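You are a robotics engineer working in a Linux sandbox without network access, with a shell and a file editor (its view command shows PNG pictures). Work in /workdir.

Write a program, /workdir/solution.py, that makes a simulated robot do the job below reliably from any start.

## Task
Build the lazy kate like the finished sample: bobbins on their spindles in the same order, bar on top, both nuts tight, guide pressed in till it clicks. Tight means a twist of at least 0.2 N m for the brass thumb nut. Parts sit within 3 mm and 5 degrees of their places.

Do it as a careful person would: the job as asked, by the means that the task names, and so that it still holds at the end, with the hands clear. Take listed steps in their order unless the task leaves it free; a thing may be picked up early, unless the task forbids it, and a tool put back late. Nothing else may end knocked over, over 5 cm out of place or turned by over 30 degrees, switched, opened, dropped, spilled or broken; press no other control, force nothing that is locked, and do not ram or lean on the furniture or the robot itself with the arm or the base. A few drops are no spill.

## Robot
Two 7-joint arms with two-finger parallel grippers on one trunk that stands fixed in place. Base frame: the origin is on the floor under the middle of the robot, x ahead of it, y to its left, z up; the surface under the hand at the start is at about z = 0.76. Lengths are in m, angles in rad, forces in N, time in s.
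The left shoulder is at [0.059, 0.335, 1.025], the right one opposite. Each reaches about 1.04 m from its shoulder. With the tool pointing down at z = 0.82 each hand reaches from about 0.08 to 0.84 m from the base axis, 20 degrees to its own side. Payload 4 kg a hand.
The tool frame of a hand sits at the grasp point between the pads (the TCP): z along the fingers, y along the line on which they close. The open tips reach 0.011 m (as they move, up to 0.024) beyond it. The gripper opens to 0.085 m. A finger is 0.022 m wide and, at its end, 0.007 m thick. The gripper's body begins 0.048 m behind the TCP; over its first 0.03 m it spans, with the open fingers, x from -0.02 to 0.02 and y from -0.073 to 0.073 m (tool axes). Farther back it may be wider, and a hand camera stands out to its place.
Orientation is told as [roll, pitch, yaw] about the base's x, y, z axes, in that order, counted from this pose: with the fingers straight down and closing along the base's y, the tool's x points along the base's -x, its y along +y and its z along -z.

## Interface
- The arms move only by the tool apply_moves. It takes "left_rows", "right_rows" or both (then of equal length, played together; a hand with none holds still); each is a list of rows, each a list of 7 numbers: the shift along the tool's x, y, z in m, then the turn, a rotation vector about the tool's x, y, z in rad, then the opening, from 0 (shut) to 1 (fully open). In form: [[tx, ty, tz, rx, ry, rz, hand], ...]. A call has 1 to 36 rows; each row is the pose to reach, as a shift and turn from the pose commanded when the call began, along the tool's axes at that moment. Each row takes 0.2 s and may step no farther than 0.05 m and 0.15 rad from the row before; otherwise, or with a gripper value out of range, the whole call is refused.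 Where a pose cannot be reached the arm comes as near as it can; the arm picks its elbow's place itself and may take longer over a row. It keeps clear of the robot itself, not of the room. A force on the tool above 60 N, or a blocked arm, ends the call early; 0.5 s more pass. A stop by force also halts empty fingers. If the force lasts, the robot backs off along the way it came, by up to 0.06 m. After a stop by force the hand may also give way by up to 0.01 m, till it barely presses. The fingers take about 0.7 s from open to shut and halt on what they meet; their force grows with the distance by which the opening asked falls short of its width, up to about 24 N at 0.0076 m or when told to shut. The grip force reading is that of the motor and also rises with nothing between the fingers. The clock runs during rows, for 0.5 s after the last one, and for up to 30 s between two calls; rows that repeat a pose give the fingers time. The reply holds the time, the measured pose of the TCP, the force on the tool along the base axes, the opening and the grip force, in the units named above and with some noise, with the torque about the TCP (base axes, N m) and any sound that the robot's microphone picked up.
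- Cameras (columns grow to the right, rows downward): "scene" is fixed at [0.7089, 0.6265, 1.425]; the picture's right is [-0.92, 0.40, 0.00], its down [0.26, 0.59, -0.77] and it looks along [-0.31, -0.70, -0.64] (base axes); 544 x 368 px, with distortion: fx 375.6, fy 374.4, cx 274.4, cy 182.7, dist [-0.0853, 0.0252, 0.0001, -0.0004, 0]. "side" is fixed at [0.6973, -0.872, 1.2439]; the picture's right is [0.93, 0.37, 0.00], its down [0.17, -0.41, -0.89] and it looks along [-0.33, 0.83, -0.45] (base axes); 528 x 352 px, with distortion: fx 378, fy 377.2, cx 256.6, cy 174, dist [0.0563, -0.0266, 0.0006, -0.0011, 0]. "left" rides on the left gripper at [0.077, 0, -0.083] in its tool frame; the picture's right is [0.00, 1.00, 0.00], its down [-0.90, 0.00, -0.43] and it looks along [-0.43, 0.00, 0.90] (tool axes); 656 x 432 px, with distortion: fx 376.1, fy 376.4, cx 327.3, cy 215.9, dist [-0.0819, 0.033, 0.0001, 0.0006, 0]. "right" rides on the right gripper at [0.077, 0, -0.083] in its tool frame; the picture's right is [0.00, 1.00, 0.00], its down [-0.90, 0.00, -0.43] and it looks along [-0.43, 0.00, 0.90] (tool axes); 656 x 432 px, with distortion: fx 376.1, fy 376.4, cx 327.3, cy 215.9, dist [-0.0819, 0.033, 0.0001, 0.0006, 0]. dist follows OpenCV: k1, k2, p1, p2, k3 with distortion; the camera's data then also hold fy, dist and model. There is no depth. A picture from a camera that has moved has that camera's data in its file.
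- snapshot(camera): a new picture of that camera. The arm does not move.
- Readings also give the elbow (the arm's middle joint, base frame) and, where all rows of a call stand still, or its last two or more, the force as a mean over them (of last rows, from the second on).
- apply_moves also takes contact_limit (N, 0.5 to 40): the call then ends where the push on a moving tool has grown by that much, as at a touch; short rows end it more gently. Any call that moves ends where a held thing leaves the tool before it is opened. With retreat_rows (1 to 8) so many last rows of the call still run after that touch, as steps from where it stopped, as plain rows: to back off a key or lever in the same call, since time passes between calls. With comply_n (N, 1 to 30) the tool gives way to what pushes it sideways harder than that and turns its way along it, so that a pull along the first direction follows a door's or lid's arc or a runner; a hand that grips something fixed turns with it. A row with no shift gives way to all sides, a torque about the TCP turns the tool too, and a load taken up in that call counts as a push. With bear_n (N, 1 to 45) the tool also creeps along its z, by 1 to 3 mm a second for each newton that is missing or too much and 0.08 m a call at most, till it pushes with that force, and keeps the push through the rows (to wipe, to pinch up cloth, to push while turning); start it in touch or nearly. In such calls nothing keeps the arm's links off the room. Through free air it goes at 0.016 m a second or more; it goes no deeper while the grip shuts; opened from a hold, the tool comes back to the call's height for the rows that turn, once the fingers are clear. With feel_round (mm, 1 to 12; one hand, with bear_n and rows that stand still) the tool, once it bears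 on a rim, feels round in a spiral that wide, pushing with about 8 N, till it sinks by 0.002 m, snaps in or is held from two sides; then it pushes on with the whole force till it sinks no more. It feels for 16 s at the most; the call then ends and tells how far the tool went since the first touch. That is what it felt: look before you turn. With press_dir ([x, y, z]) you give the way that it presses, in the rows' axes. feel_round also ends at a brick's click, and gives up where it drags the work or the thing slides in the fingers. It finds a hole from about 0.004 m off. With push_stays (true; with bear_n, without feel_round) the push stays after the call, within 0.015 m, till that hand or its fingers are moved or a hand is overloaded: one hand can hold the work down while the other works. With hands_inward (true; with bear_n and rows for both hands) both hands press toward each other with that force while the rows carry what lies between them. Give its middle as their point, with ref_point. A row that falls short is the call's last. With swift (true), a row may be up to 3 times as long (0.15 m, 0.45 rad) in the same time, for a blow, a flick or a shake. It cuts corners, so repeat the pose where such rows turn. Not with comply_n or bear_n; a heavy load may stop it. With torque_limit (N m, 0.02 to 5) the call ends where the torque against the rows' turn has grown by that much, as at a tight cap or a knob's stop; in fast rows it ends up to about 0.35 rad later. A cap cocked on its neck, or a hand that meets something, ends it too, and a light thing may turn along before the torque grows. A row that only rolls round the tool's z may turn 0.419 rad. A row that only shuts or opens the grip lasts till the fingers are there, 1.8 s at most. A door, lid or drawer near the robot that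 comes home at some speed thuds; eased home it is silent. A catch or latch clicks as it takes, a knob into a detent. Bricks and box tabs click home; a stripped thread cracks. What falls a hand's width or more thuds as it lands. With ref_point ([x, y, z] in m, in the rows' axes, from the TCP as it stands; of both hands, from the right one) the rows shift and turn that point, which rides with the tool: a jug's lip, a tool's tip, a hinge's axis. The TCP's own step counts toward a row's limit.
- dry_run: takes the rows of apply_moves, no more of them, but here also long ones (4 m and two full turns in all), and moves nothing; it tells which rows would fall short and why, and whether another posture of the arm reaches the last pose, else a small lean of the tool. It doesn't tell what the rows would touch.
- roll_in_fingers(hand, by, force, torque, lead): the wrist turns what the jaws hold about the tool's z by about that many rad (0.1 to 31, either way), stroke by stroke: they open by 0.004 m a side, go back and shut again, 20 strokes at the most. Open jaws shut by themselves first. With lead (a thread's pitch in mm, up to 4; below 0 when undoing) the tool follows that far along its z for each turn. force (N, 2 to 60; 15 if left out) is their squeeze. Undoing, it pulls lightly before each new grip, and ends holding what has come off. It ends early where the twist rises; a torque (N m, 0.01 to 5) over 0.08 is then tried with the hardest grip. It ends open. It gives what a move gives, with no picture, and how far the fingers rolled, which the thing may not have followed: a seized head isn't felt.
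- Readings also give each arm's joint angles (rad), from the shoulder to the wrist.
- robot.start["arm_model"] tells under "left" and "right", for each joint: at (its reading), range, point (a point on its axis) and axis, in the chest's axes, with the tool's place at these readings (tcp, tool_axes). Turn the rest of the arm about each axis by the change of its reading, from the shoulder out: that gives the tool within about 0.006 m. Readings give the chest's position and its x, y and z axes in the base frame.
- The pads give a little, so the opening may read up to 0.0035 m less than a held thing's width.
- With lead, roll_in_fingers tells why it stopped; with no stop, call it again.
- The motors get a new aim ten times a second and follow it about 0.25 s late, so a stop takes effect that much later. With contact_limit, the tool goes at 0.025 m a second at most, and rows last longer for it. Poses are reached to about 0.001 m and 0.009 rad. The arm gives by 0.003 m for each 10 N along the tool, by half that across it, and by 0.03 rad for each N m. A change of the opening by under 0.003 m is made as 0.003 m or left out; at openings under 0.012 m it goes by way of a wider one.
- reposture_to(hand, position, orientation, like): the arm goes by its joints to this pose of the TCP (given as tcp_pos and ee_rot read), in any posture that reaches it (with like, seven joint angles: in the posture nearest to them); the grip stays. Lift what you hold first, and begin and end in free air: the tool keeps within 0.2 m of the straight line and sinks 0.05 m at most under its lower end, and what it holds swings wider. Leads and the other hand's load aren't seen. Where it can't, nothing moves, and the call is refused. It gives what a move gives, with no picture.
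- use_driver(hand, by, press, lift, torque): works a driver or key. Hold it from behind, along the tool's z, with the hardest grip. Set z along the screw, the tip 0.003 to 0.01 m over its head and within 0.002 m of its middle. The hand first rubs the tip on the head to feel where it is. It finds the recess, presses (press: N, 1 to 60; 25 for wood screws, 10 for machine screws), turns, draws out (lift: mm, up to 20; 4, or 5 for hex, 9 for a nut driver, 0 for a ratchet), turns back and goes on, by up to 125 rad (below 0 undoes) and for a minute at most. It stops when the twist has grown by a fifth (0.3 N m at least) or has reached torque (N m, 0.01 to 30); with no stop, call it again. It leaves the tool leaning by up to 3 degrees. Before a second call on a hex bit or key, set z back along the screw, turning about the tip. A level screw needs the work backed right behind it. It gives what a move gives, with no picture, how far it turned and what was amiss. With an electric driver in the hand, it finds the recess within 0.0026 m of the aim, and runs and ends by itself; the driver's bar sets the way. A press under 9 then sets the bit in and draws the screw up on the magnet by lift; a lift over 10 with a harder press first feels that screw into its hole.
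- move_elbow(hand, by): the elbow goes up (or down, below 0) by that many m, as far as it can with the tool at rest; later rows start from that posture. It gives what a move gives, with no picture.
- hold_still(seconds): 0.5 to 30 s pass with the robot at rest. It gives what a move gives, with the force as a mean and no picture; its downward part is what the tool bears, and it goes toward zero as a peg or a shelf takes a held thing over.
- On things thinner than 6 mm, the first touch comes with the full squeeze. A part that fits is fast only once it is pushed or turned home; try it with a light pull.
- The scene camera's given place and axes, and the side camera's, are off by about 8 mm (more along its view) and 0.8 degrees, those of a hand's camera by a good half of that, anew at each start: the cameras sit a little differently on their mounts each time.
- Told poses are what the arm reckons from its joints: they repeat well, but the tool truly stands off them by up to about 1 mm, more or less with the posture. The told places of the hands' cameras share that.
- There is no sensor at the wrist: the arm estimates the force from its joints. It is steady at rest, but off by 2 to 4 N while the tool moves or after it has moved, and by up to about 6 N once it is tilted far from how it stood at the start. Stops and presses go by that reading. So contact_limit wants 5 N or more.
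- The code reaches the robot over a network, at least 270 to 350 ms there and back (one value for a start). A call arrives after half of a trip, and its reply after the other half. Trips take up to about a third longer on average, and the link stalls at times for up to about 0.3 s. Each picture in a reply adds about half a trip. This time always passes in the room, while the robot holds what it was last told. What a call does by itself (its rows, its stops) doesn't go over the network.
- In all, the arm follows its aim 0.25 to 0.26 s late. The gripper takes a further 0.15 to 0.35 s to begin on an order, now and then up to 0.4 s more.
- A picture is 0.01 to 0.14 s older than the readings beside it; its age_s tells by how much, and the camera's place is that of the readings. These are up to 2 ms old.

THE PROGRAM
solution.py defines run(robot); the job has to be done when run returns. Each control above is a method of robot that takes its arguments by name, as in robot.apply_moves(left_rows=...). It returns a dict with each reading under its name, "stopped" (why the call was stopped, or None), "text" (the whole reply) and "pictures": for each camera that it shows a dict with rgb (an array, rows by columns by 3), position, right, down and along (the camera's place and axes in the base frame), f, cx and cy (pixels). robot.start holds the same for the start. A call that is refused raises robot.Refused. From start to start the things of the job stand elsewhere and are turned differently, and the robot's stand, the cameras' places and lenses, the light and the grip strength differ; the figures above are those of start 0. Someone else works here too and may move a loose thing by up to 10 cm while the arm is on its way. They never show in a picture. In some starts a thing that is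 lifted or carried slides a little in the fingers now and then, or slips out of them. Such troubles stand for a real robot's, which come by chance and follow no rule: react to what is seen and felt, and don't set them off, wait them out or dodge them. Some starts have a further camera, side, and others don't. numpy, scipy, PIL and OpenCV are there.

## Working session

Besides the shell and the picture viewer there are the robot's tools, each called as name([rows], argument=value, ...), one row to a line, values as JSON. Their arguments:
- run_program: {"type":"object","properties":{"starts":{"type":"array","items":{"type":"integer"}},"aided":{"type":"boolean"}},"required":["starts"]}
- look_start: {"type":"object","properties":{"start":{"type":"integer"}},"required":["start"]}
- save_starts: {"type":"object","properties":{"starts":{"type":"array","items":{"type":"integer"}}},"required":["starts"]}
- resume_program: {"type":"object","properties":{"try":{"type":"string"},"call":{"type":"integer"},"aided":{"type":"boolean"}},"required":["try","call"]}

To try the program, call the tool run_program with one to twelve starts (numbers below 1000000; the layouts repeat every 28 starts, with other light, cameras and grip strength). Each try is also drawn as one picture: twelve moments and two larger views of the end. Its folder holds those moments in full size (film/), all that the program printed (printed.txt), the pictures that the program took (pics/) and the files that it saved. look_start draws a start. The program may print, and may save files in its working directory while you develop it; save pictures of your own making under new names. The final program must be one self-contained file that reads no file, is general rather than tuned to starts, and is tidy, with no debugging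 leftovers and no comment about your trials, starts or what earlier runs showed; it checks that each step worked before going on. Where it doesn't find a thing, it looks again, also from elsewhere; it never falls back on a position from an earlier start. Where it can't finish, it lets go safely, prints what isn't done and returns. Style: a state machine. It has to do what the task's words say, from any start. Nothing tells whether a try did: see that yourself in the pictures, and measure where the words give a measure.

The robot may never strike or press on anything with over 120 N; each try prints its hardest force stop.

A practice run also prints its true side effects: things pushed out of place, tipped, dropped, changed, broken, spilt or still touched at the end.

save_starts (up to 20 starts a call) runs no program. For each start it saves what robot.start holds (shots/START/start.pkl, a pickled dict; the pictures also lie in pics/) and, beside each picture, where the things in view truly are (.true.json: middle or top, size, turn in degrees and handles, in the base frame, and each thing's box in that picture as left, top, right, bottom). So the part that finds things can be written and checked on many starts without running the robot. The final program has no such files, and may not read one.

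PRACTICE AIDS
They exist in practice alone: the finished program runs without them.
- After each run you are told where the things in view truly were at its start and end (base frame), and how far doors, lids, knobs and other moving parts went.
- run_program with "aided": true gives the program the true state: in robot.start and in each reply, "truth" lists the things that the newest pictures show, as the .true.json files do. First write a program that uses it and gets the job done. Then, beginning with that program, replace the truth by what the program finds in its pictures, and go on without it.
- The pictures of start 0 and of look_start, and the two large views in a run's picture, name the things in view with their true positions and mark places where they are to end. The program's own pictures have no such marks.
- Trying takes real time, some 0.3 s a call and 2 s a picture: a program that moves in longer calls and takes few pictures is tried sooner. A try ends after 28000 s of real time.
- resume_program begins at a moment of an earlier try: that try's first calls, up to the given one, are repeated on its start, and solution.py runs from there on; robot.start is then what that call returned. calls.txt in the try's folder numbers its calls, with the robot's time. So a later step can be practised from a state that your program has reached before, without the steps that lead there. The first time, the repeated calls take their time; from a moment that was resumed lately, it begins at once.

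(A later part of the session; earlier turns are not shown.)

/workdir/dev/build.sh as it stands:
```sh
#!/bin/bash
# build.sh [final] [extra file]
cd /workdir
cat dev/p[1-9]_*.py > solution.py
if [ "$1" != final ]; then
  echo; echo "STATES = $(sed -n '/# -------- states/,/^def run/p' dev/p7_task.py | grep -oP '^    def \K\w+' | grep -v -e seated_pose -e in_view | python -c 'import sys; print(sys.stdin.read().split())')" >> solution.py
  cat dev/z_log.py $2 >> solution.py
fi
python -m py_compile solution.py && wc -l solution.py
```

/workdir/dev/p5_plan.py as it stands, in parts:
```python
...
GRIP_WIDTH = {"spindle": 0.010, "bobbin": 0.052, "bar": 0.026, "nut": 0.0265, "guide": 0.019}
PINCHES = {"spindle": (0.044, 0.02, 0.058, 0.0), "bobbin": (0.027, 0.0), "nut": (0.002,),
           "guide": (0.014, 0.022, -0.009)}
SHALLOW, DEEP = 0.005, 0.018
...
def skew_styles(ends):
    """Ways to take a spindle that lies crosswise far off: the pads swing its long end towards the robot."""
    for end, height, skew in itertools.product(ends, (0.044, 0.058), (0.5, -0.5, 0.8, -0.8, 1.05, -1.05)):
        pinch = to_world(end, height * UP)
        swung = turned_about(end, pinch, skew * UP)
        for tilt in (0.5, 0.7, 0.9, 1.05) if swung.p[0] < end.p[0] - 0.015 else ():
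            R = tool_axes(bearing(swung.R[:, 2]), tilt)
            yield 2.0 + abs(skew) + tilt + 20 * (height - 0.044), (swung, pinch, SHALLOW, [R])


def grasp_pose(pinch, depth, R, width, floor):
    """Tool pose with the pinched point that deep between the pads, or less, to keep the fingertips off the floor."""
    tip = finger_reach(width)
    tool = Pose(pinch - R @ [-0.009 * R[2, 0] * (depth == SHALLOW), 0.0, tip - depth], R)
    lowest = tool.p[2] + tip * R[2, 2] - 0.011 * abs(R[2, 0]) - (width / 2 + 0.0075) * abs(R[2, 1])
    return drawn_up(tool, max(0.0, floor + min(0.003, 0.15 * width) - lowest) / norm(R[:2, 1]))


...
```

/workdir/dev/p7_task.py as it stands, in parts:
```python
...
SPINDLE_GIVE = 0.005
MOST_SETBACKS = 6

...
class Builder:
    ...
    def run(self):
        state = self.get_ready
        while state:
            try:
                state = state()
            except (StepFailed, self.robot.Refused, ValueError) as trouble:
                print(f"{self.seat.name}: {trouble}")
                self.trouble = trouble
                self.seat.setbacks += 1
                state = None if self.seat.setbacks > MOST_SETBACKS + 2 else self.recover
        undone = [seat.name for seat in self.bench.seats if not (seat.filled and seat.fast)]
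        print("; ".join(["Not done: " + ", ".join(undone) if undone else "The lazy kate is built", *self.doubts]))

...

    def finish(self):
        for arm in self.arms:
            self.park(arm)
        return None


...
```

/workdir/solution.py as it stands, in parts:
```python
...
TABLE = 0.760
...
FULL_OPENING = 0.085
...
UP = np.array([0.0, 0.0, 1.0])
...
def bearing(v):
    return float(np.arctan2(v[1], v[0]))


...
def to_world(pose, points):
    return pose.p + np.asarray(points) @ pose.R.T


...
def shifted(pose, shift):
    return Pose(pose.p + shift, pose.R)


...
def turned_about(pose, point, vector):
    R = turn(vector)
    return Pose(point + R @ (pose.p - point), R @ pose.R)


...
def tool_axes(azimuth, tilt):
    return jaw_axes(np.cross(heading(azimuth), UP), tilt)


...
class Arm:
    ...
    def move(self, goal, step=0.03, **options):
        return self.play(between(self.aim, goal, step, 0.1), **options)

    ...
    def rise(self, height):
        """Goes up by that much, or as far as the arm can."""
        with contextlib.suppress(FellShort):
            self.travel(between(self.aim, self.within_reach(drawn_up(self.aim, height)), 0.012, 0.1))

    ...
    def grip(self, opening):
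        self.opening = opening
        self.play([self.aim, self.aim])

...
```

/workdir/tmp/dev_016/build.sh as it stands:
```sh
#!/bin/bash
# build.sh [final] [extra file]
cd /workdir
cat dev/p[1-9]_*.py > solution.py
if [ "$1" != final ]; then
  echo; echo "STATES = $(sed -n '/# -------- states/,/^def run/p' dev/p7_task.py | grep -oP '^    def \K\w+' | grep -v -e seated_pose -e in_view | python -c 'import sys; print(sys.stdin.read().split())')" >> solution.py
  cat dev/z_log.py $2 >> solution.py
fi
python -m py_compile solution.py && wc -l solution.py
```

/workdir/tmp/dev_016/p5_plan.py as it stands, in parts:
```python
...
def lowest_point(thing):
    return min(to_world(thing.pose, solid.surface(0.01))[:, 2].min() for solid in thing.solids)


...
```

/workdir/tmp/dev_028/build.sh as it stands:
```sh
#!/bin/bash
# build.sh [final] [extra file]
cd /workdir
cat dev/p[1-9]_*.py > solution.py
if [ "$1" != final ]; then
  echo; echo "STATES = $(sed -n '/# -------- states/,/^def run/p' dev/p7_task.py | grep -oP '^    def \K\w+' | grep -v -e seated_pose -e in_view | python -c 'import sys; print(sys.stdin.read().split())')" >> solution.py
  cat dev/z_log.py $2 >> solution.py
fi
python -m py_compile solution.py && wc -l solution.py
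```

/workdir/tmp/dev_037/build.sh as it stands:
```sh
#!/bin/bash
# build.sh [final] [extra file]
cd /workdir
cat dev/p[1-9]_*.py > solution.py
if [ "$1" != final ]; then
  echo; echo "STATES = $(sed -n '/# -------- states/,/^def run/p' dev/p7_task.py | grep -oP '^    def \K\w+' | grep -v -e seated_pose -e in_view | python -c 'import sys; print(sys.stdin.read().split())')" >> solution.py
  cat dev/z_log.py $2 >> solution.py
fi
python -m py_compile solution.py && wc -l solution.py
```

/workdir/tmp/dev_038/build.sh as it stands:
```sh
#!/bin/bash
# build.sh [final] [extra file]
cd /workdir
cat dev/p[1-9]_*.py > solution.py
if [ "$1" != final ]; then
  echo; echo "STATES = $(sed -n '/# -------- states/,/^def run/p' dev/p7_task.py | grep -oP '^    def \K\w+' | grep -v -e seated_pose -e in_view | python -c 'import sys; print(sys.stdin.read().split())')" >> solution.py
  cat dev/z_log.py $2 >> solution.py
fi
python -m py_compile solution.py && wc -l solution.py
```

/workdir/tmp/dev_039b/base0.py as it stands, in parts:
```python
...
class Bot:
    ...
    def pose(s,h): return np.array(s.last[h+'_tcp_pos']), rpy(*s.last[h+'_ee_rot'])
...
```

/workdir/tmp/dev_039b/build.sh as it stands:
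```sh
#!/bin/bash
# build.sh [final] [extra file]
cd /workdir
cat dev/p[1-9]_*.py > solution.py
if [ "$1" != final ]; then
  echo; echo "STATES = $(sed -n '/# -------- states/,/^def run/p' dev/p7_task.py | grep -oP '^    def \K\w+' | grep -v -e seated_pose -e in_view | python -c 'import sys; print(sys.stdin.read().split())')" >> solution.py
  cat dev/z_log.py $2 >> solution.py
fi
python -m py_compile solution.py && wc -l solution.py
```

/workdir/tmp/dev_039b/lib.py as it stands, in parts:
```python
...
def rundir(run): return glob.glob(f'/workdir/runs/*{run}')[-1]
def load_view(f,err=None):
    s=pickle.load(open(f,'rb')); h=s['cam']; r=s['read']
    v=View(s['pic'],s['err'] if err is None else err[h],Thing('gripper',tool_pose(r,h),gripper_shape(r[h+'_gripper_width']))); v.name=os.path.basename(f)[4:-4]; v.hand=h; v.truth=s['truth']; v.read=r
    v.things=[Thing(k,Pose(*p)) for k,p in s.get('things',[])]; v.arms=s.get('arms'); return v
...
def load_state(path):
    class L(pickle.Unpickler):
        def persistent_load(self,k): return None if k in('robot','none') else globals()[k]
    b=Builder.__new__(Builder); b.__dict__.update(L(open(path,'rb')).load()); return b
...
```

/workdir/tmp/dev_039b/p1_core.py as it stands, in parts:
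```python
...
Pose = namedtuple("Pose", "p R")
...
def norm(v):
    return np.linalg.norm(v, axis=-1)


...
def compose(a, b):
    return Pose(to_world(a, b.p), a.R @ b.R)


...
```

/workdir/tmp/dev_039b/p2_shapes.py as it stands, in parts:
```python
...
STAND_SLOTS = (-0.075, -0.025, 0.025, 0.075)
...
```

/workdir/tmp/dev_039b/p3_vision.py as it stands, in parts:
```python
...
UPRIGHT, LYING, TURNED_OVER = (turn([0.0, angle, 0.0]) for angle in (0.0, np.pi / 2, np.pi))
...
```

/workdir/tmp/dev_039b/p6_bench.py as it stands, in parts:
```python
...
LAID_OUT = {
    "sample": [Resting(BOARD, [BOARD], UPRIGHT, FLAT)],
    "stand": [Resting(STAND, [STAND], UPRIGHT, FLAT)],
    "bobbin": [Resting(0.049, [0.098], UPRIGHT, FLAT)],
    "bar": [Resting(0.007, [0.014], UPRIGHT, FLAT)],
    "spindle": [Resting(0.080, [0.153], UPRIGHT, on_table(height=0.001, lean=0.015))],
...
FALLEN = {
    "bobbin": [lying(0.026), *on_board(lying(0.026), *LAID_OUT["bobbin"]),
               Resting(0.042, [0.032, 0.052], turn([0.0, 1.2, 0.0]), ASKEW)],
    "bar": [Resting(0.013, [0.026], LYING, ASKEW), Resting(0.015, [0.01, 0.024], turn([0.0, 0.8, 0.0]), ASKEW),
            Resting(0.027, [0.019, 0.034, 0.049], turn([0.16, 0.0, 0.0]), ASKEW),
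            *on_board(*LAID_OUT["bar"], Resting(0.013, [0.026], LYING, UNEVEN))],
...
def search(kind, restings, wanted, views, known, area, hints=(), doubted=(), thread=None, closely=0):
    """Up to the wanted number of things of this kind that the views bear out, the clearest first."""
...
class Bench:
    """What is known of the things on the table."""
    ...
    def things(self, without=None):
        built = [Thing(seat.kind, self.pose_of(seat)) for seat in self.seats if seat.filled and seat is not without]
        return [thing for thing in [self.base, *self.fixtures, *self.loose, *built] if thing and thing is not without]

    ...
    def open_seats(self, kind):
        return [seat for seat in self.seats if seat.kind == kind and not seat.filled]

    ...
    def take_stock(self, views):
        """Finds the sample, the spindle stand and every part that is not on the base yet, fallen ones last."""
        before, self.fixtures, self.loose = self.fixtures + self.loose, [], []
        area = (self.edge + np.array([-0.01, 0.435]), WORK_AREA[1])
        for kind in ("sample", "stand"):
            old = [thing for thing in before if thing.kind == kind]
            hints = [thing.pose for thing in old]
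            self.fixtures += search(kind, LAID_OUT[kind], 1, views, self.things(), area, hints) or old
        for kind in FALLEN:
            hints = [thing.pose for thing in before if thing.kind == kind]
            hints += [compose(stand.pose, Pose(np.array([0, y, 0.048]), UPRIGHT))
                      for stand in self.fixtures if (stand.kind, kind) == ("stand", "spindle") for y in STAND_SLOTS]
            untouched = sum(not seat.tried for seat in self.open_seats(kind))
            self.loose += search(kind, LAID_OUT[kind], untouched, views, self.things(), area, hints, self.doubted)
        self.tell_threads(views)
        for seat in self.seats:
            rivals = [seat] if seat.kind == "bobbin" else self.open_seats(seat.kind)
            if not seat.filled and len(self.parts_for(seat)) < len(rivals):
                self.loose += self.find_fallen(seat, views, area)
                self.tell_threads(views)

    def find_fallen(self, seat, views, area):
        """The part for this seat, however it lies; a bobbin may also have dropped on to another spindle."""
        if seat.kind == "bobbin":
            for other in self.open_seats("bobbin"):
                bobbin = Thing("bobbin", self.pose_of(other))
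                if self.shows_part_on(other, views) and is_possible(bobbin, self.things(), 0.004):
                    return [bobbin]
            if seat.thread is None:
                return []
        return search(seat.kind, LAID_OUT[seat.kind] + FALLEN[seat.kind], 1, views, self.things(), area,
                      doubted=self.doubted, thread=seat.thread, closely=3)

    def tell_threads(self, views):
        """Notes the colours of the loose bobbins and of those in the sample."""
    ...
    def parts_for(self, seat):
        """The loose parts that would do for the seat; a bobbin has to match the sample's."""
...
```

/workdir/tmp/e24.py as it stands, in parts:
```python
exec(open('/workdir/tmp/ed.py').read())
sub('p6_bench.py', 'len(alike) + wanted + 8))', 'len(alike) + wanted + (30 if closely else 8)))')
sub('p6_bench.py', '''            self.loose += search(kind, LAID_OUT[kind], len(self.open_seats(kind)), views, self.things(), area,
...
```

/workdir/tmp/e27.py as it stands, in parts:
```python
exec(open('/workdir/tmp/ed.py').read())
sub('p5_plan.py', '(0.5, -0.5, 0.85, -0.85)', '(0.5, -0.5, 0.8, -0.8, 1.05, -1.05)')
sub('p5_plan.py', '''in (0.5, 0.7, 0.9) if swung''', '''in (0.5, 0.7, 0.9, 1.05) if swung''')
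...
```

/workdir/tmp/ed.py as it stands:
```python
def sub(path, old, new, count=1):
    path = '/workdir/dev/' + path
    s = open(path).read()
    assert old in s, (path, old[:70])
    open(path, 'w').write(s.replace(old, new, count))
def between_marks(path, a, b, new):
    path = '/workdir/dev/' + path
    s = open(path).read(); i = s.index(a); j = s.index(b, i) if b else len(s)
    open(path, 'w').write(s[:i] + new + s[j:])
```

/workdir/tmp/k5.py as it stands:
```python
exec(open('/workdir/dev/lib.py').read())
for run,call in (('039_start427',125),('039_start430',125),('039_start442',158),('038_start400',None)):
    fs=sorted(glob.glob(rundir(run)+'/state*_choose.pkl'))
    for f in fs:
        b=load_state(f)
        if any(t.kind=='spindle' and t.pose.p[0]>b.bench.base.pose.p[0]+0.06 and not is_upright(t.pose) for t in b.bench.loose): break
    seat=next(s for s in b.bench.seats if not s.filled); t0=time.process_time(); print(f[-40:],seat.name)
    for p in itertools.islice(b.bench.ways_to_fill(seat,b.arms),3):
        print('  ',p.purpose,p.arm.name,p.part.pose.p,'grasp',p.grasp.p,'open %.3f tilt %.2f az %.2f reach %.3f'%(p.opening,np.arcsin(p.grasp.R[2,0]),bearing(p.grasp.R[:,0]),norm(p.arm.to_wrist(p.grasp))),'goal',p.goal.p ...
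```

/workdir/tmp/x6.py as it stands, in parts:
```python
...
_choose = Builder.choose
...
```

View /workdir/tmp/m.png

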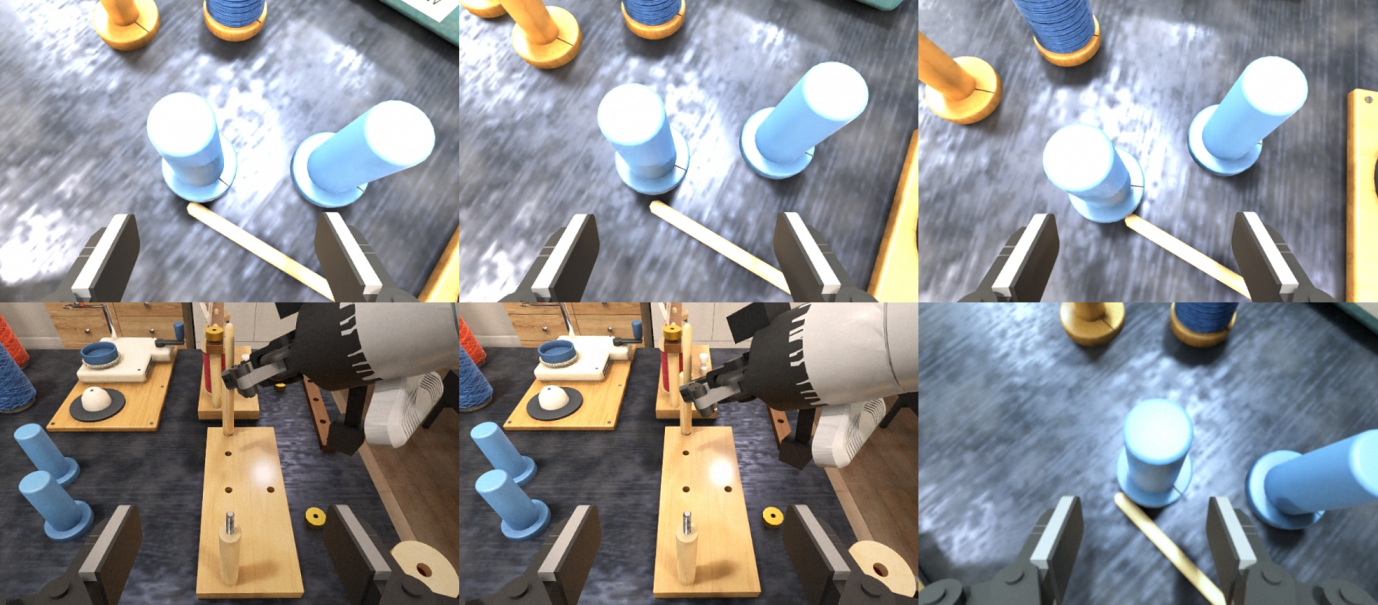

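```bash
cd /workdir; cat > tmp/e28.py <<'E'
exec(open('/workdir/tmp/ed.py').read())
between_marks('p5_plan.py', '    for end, height, skew in itertools.product(ends', '\n\ndef grasp_pose', '''    for end, height, skew in itertools.product(ends, PINCHES["spindle"][:2], (0.5, -0.5, 0.8, -0.8, 1.05, -1.05)):
        pinch = to_world(end, height * UP)
        swung = turned_about(end, pinch, skew * UP)
        for tilt in (0.5, 0.7, 0.9, 1.05) if swung.p[0] < end.p[0] - 0.015 else ():
            R = tool_axes(bearing(swung.R[:, 2]), tilt)
            yield 1.1 + abs(skew) + tilt + 20 * height, (swung, pinch, SHALLOW, [R])
''')
sub('p5_plan.py', '(0.044, 0.02, 0.058, 0.0)', '(0.044, 0.058, 0.02, 0.0)')
sub('p7_task.py', 'MOST_SETBACKS = 6', 'MOST_SETBACKS = 8')
sub('p7_task.py', '''                state = None if self.seat.setbacks > MOST_SETBACKS + 2 else self.recover
''', '''                if self.seat.setbacks <= MOST_SETBACKS + 2:
                    state = self.recover
                else:
                    state = None if state == self.give_up else self.give_up
''')
sub('p7_task.py', '''    def finish(self):
''', '''    def give_up(self):
        """With no way left to put it back, a held part is lowered until it rests on something and let go there."""
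        arm = self.arm
        arm.aim = arm.pose
        if arm.held:
            arm.move(shifted(arm.aim, (TABLE - lowest_point(arm.load)) * UP), 0.004, contact_limit=7)
            arm.held = None
        arm.grip(min(FULL_OPENING, arm.width + 0.012))
        arm.rise(0.1)
        return None

    def finish(self):
''')
E
python tmp/e28.py; awk 'length>120' dev/p*.py; dev/build.sh final; python -m pyflakes solution.py 2>&1 | head; grep -n -i -e 'truth' -e 'start [0-9]' -e 'debug' -e 'open(' -e pickle -e TODO solution.py; grep -n '#' solution.py | grep -v -e '# ------' ; sed -n '/^def grasp_styles/,/^def seated_poses/p; /^def plan_grasps/,/^def plan_transfers/p' solution.py; timeout 200 python tmp/k5.py | cut -c1-150 | awk 'NR%4<3'
```

```text
1951 solution.py
python3.13: No module named pyflakes
def grasp_styles(part):
    """Ways to take the part, with their costs: its pose as counted, the pinched point, how deep, and tool axes."""
    kind, pose = part.kind, part.pose
    ends = [pose] if kind in ("guide", "nut") else [pose, Pose(pose.p, pose.R @ TURNED_OVER)]
    pose = max(ends, key=lambda end: end.R[2, 2])
    if kind == "bar":
        lines = (pose.R[:, 0], -pose.R[:, 0]) if is_upright(pose) else ()
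        for jaws, along, side, tilt in itertools.product(lines, (0.0, 0.034, 0.06, 0.09, 0.118), (1, -1),
                                                         (0.3, 0.55, 0.75, 0.95)):
            pinch = to_world(pose, [0.0, side * along, 0.0])
            yield 12 * along + 1.5 * (tilt - 0.3), (pose, pinch, SHALLOW, [jaw_axes(jaws, tilt)])
    elif is_upright(pose):
        depth, best_tilt = (SHALLOW, 0.35) if kind == "nut" else (DEEP, 0.5)
        for tilt in (0.2, 0.35, 0.5, 0.62, 0.78, 0.95):
            all_round = [tool_axes(azimuth, tilt) for azimuth in ALL_ROUND]
            yield 2.5 * abs(tilt - best_tilt), (pose, to_world(pose, PINCHES[kind][0] * UP), depth, all_round)
    else:
        rolls = (0.0, 0.3, -0.3, 0.55, -0.55) if kind == "bobbin" else (0.0, 0.2, -0.2)
        for pose, sign, roll in itertools.product(ends, (1, -1), rolls):
            jaws = turn(roll * pose.R[:, 2]) @ unit(np.cross(sign * pose.R[:, 2], UP))
            depth = DEEP if kind == "bobbin" and roll == 0 else SHALLOW
            for height, tilt in itertools.product(PINCHES[kind], (-0.9, -0.7, -0.5, -0.3, 0.0, 0.3, 0.6, 0.9)):
                cost = 20 * abs(height - PINCHES[kind][0]) + abs(tilt + 0.5) + 3 * abs(roll)
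                yield cost, (pose, to_world(pose, height * UP), depth, [jaw_axes(jaws, tilt)])
        if kind == "spindle":
            yield from skew_styles(ends)


def skew_styles(ends):
    """Ways to take a spindle that lies crosswise far off: the pads swing its long end towards the robot."""
    for end, height, skew in itertools.product(ends, PINCHES["spindle"][:2], (0.5, -0.5, 0.8, -0.8, 1.05, -1.05)):
        pinch = to_world(end, height * UP)
        swung = turned_about(end, pinch, skew * UP)
        for tilt in (0.5, 0.7, 0.9, 1.05) if swung.p[0] < end.p[0] - 0.015 else ():
            R = tool_axes(bearing(swung.R[:, 2]), tilt)
            yield 1.1 + abs(skew) + tilt + 20 * height, (swung, pinch, SHALLOW, [R])


def grasp_pose(pinch, depth, R, width, floor):
    """Tool pose with the pinched point that deep between the pads, or less, to keep the fingertips off the floor."""
    tip = finger_reach(width)
    tool = Pose(pinch - R @ [-0.009 * R[2, 0] * (depth == SHALLOW), 0.0, tip - depth], R)
    lowest = tool.p[2] + tip * R[2, 2] - 0.011 * abs(R[2, 0]) - (width / 2 + 0.0075) * abs(R[2, 1])
    return drawn_up(tool, max(0.0, floor + min(0.003, 0.15 * width) - lowest) / norm(R[:2, 1]))


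def seated_poses(kind, in_hand, seat):
def plan_grasps(arms, part, others, most=np.inf):
    """Ways to take the part, as plans without a goal, with their costs, the easiest first."""
    def crowding_at(plan):
        points = gripper_points(plan.opening)
        if to_world(plan.grasp, points)[:, 2].min() < TABLE:
            return np.inf
        way = [drawn_up(plan.grasp, z) for z in np.linspace(0, APPROACH, 6)]
        return crowding(clearance(points, way, others) - part.room_wanted)

    def best_of(style):
        arm, part_pose, pinch, depth, tool_turns = style
        options, skew = [], norm(np.cross(part_pose.R[:, 2], part.pose.R[:, 2]))
        span = (width + 0.022 * skew) / np.sqrt(1 - skew ** 2)
        if skew > 0.1 and clearance(part.at(part_pose).surface(0.01) + 0.003 * UP, [HERE], others) < 0.001:
            return np.inf, None
        for R in tool_turns:
            grasp = grasp_pose(pinch, depth, R, width, floor)
            if (R[2, 1] ** 2 < 0.01) or to_local(grasp, pinch)[2] < finger_reach(width) - 0.002:
                strain = arm.strain(grasp) + arm.strain(drawn_up(grasp, APPROACH))
                options += [(strain + extra, Plan(arm, part, part_pose, span + margin, grasp, None, "seat"))
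                            for margin, extra in ((0.02, 0.0), (0.009, 0.5))]
        return cheapest(options, crowding_at)

    floor, width = lowest_point(part), GRIP_WIDTH[part.kind]
    return ranked(by_cost((cost, (arm, *style)) for cost, style in grasp_styles(part) for arm in arms if cost < most),
                  best_of)


def plan_transfers(arms, part, seat, others, most=np.inf):
r/runs/039_start427/state0125_choose.pkl right spindle
   lay right [ 0.9245 -0.1192  0.764 ] grasp [ 0.9108 -0.0809  0.7871] open 0.078 tilt 0.70 az 0.69 reach 0.709 goal [ 0.5675 -0.0841  0.786 ] 3s
   drag right [ 0.9245 -0.1192  0.764 ] grasp [ 0.9074 -0.0987  0.7924] open 0.000 tilt 0.85 az 0.00 reach 0.659 goal [ 0.8639 -0.0871  0.7924] 5s
r/runs/039_start430/state0125_choose.pkl right spindle
   lay left [ 0.8762 -0.03    0.767 ] grasp [ 0.8754 -0.0673  0.7886] open 0.057 tilt 0.90 az -0.59 reach 0.671 goal [0.5544 0.4857 0.7847] 7s
   lay left [ 0.8762 -0.03    0.767 ] grasp [ 0.8754 -0.0673  0.7886] open 0.057 tilt 0.90 az -0.59 reach 0.671 goal [0.5375 0.4822 0.7847] 8s
r/runs/039_start442/state0158_choose.pkl middle spindle
   lay right [ 0.8588 -0.048   0.7643] grasp [ 0.8521 -0.0097  0.7873] open 0.057 tilt 0.70 az 0.80 reach 0.678 goal [ 0.5563 -0.4449  0.7859] 10s
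   lay right [ 0.8588 -0.048   0.7643] grasp [ 0.8521 -0.0097  0.7873] open 0.057 tilt 0.70 az 0.80 reach 0.678 goal [ 0.54   -0.4357  0.7859] 10s
r/runs/038_start400/state0121_choose.pkl right spindle
   lay right [ 0.8529 -0.1941  0.7635] grasp [ 0.8513 -0.229   0.7841] open 0.043 tilt 0.90 az -0.97 reach 0.724 goal [ 0.6093 -0.2131  0.7845] 8s
   lay right [ 0.8529 -0.1941  0.7635] grasp [ 0.8513 -0.229   0.7841] open 0.043 tilt 0.90 az -0.97 reach 0.724 goal [ 0.6093 -0.1131  0.7845] 8s
```

```bash
cd /workdir; cat > tmp/e29.py <<'E'
exec(open('/workdir/tmp/ed.py').read())
between_marks('p6_bench.py', '        for kind in ("sample", "stand"):', '        self.tell_threads(views)\n        for seat in self.seats', '''        hints = {kind: [thing.pose for thing in before if thing.kind == kind] for kind in LAID_OUT}
        for kind in ("sample", "stand"):
            found = search(kind, LAID_OUT[kind], 1, views, self.things(), area, hints[kind])
            self.fixtures += found or [thing for thing in before if thing.kind == kind]
        hints["spindle"] += [compose(stand.pose, Pose(np.array([0, y, 0.048]), UPRIGHT))
                             for stand in self.fixtures if stand.kind == "stand" for y in STAND_SLOTS]
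        for kind in FALLEN:
            untouched = sum(not seat.tried for seat in self.open_seats(kind))
            self.loose += search(kind, LAID_OUT[kind], untouched, views, self.things(), area, hints[kind], self.doubted)
''')
sub('p6_bench.py', 'self.find_fallen(seat, views, area)', 'self.find_fallen(seat, views, area, hints[seat.kind])')
sub('p6_bench.py', 'def find_fallen(self, seat, views, area):', 'def find_fallen(self, seat, views, area, hints):')
sub('p6_bench.py', '''self.things(), area,
                      doubted=self.doubted, thread=seat.thread, closely=3)''', '''self.things(), area,
                      hints, self.doubted, seat.thread, closely=3)''')
E
python tmp/e29.py; awk 'length>120' dev/p*.py
cat > tmp/k7.py <<'E'
exec(open('/workdir/dev/lib.py').read())
for run,tried in [a.split(':') for a in sys.argv[1:]]:
    d=rundir(run); f=sorted(glob.glob(d+'/state*_choose.pkl'))[0]; b=load_state(f); err={a.name:a.mount_error for a in b.arms}
    names=sorted(glob.glob(d+'/snap*.pkl')); last=next(i for i,n in enumerate(names) if 'pick' in n); views=[load_view(n,err) for n in names[2:last]][-16:]
    old=b.bench; t0=time.process_time(); new=Bench(); new.base=old.base
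    for i in tried: new.seats[int(i)].tried=True
    new.take_stock(views); msg=[]
    for t in old.fixtures+old.loose:
        e=min([norm(t.pose.p-x.pose.p) for x in new.fixtures+new.loose if x.kind==t.kind],default=9)
        if e>0.0015: msg.append('%s %.4f'%(t.kind,e))
    print(run,tried,len(old.loose),len(new.loose),[len(new.parts_for(s)) for s in new.seats[3:6]],msg,'%.0fs'%(time.process_time()-t0),flush=True)
E
(python tmp/k7.py 037_start359:0 037_start361:3 037_start363:9 037_start365:0 037_start367:4 > tmp/k7a.txt 2>&1 &); timeout 420 python tmp/k7.py 037_start360:6 037_start362:7 037_start364:0 037_start366:5 037_start369:0; sleep 15; cat tmp/k7a.txt
```

```text
037_start360 6 10 10 [1, 1, 1] ['guide 0.0144'] 114s
037_start362 7 10 10 [1, 1, 1] [] 97s
037_start364 0 10 10 [1, 1, 1] [] 95s
037_start359 0 10 10 [1, 1, 1] [] 88s
037_start361 3 10 10 [1, 1, 1] [] 89s
037_start363 9 10 10 [1, 1, 1] [] 138s
037_start365 0 10 10 [1, 1, 1] [] 104s
```

```bash
cd /workdir && dev/build.sh final && wc -l solution.py && awk 'length>120' dev/p*.py | head; cp solution.py tmp/solution_final.py; python3 -m py_compile solution.py && echo ok; head -60 solution.py
```

```text
1950 solution.py
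1950 solution.py
ok
"""Builds the lazy kate: spindles, bobbins, top bar, thumb nuts and thread guide."""
import contextlib
import functools
import heapq
import itertools
from collections import namedtuple

import cv2
import numpy as np
from scipy.spatial.transform import Rotation, Slerp

# ---------------------------------------------------------------- dimensions (m)

TABLE = 0.760
BOARD = 0.0295
POST, STUD = 0.1075, 0.1345
PITCH, STUD_SPAN, GUIDE_AHEAD = 0.068, 0.115, 0.058
STAND, TABLE_AHEAD = 0.032, 0.235
NUT_TRAVEL, THREAD_ANGLE = 0.006, 6 * 2 * np.pi

FULL_OPENING = 0.085
UPPER_ARM, FOREARM, WRIST_TO_TCP = 0.4207, 0.3145, 0.3095
CAMERA_PLACE, CAMERA_PITCH = np.array([0.077, 0.0, -0.083]), 0.445

UP = np.array([0.0, 0.0, 1.0])

Pose = namedtuple("Pose", "p R")
HERE = Pose(np.zeros(3), np.eye(3))


class StepFailed(Exception):
    """A step did not have the effect that it should have."""


# ---------------------------------------------------------------- geometry

def norm(v):
    return np.linalg.norm(v, axis=-1)


def unit(v):
    return v / np.maximum(norm(v), 1e-12)[..., None]


def wrap(angle):
    return (angle + np.pi) % (2 * np.pi) - np.pi


def turn(vector):
    return Rotation.from_rotvec(vector).as_matrix()


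def turn_of(R):
    return Rotation.from_matrix(R).as_rotvec()


def heading(angle):
    return np.array([np.cos(angle), np.sin(angle), 0.0])
```

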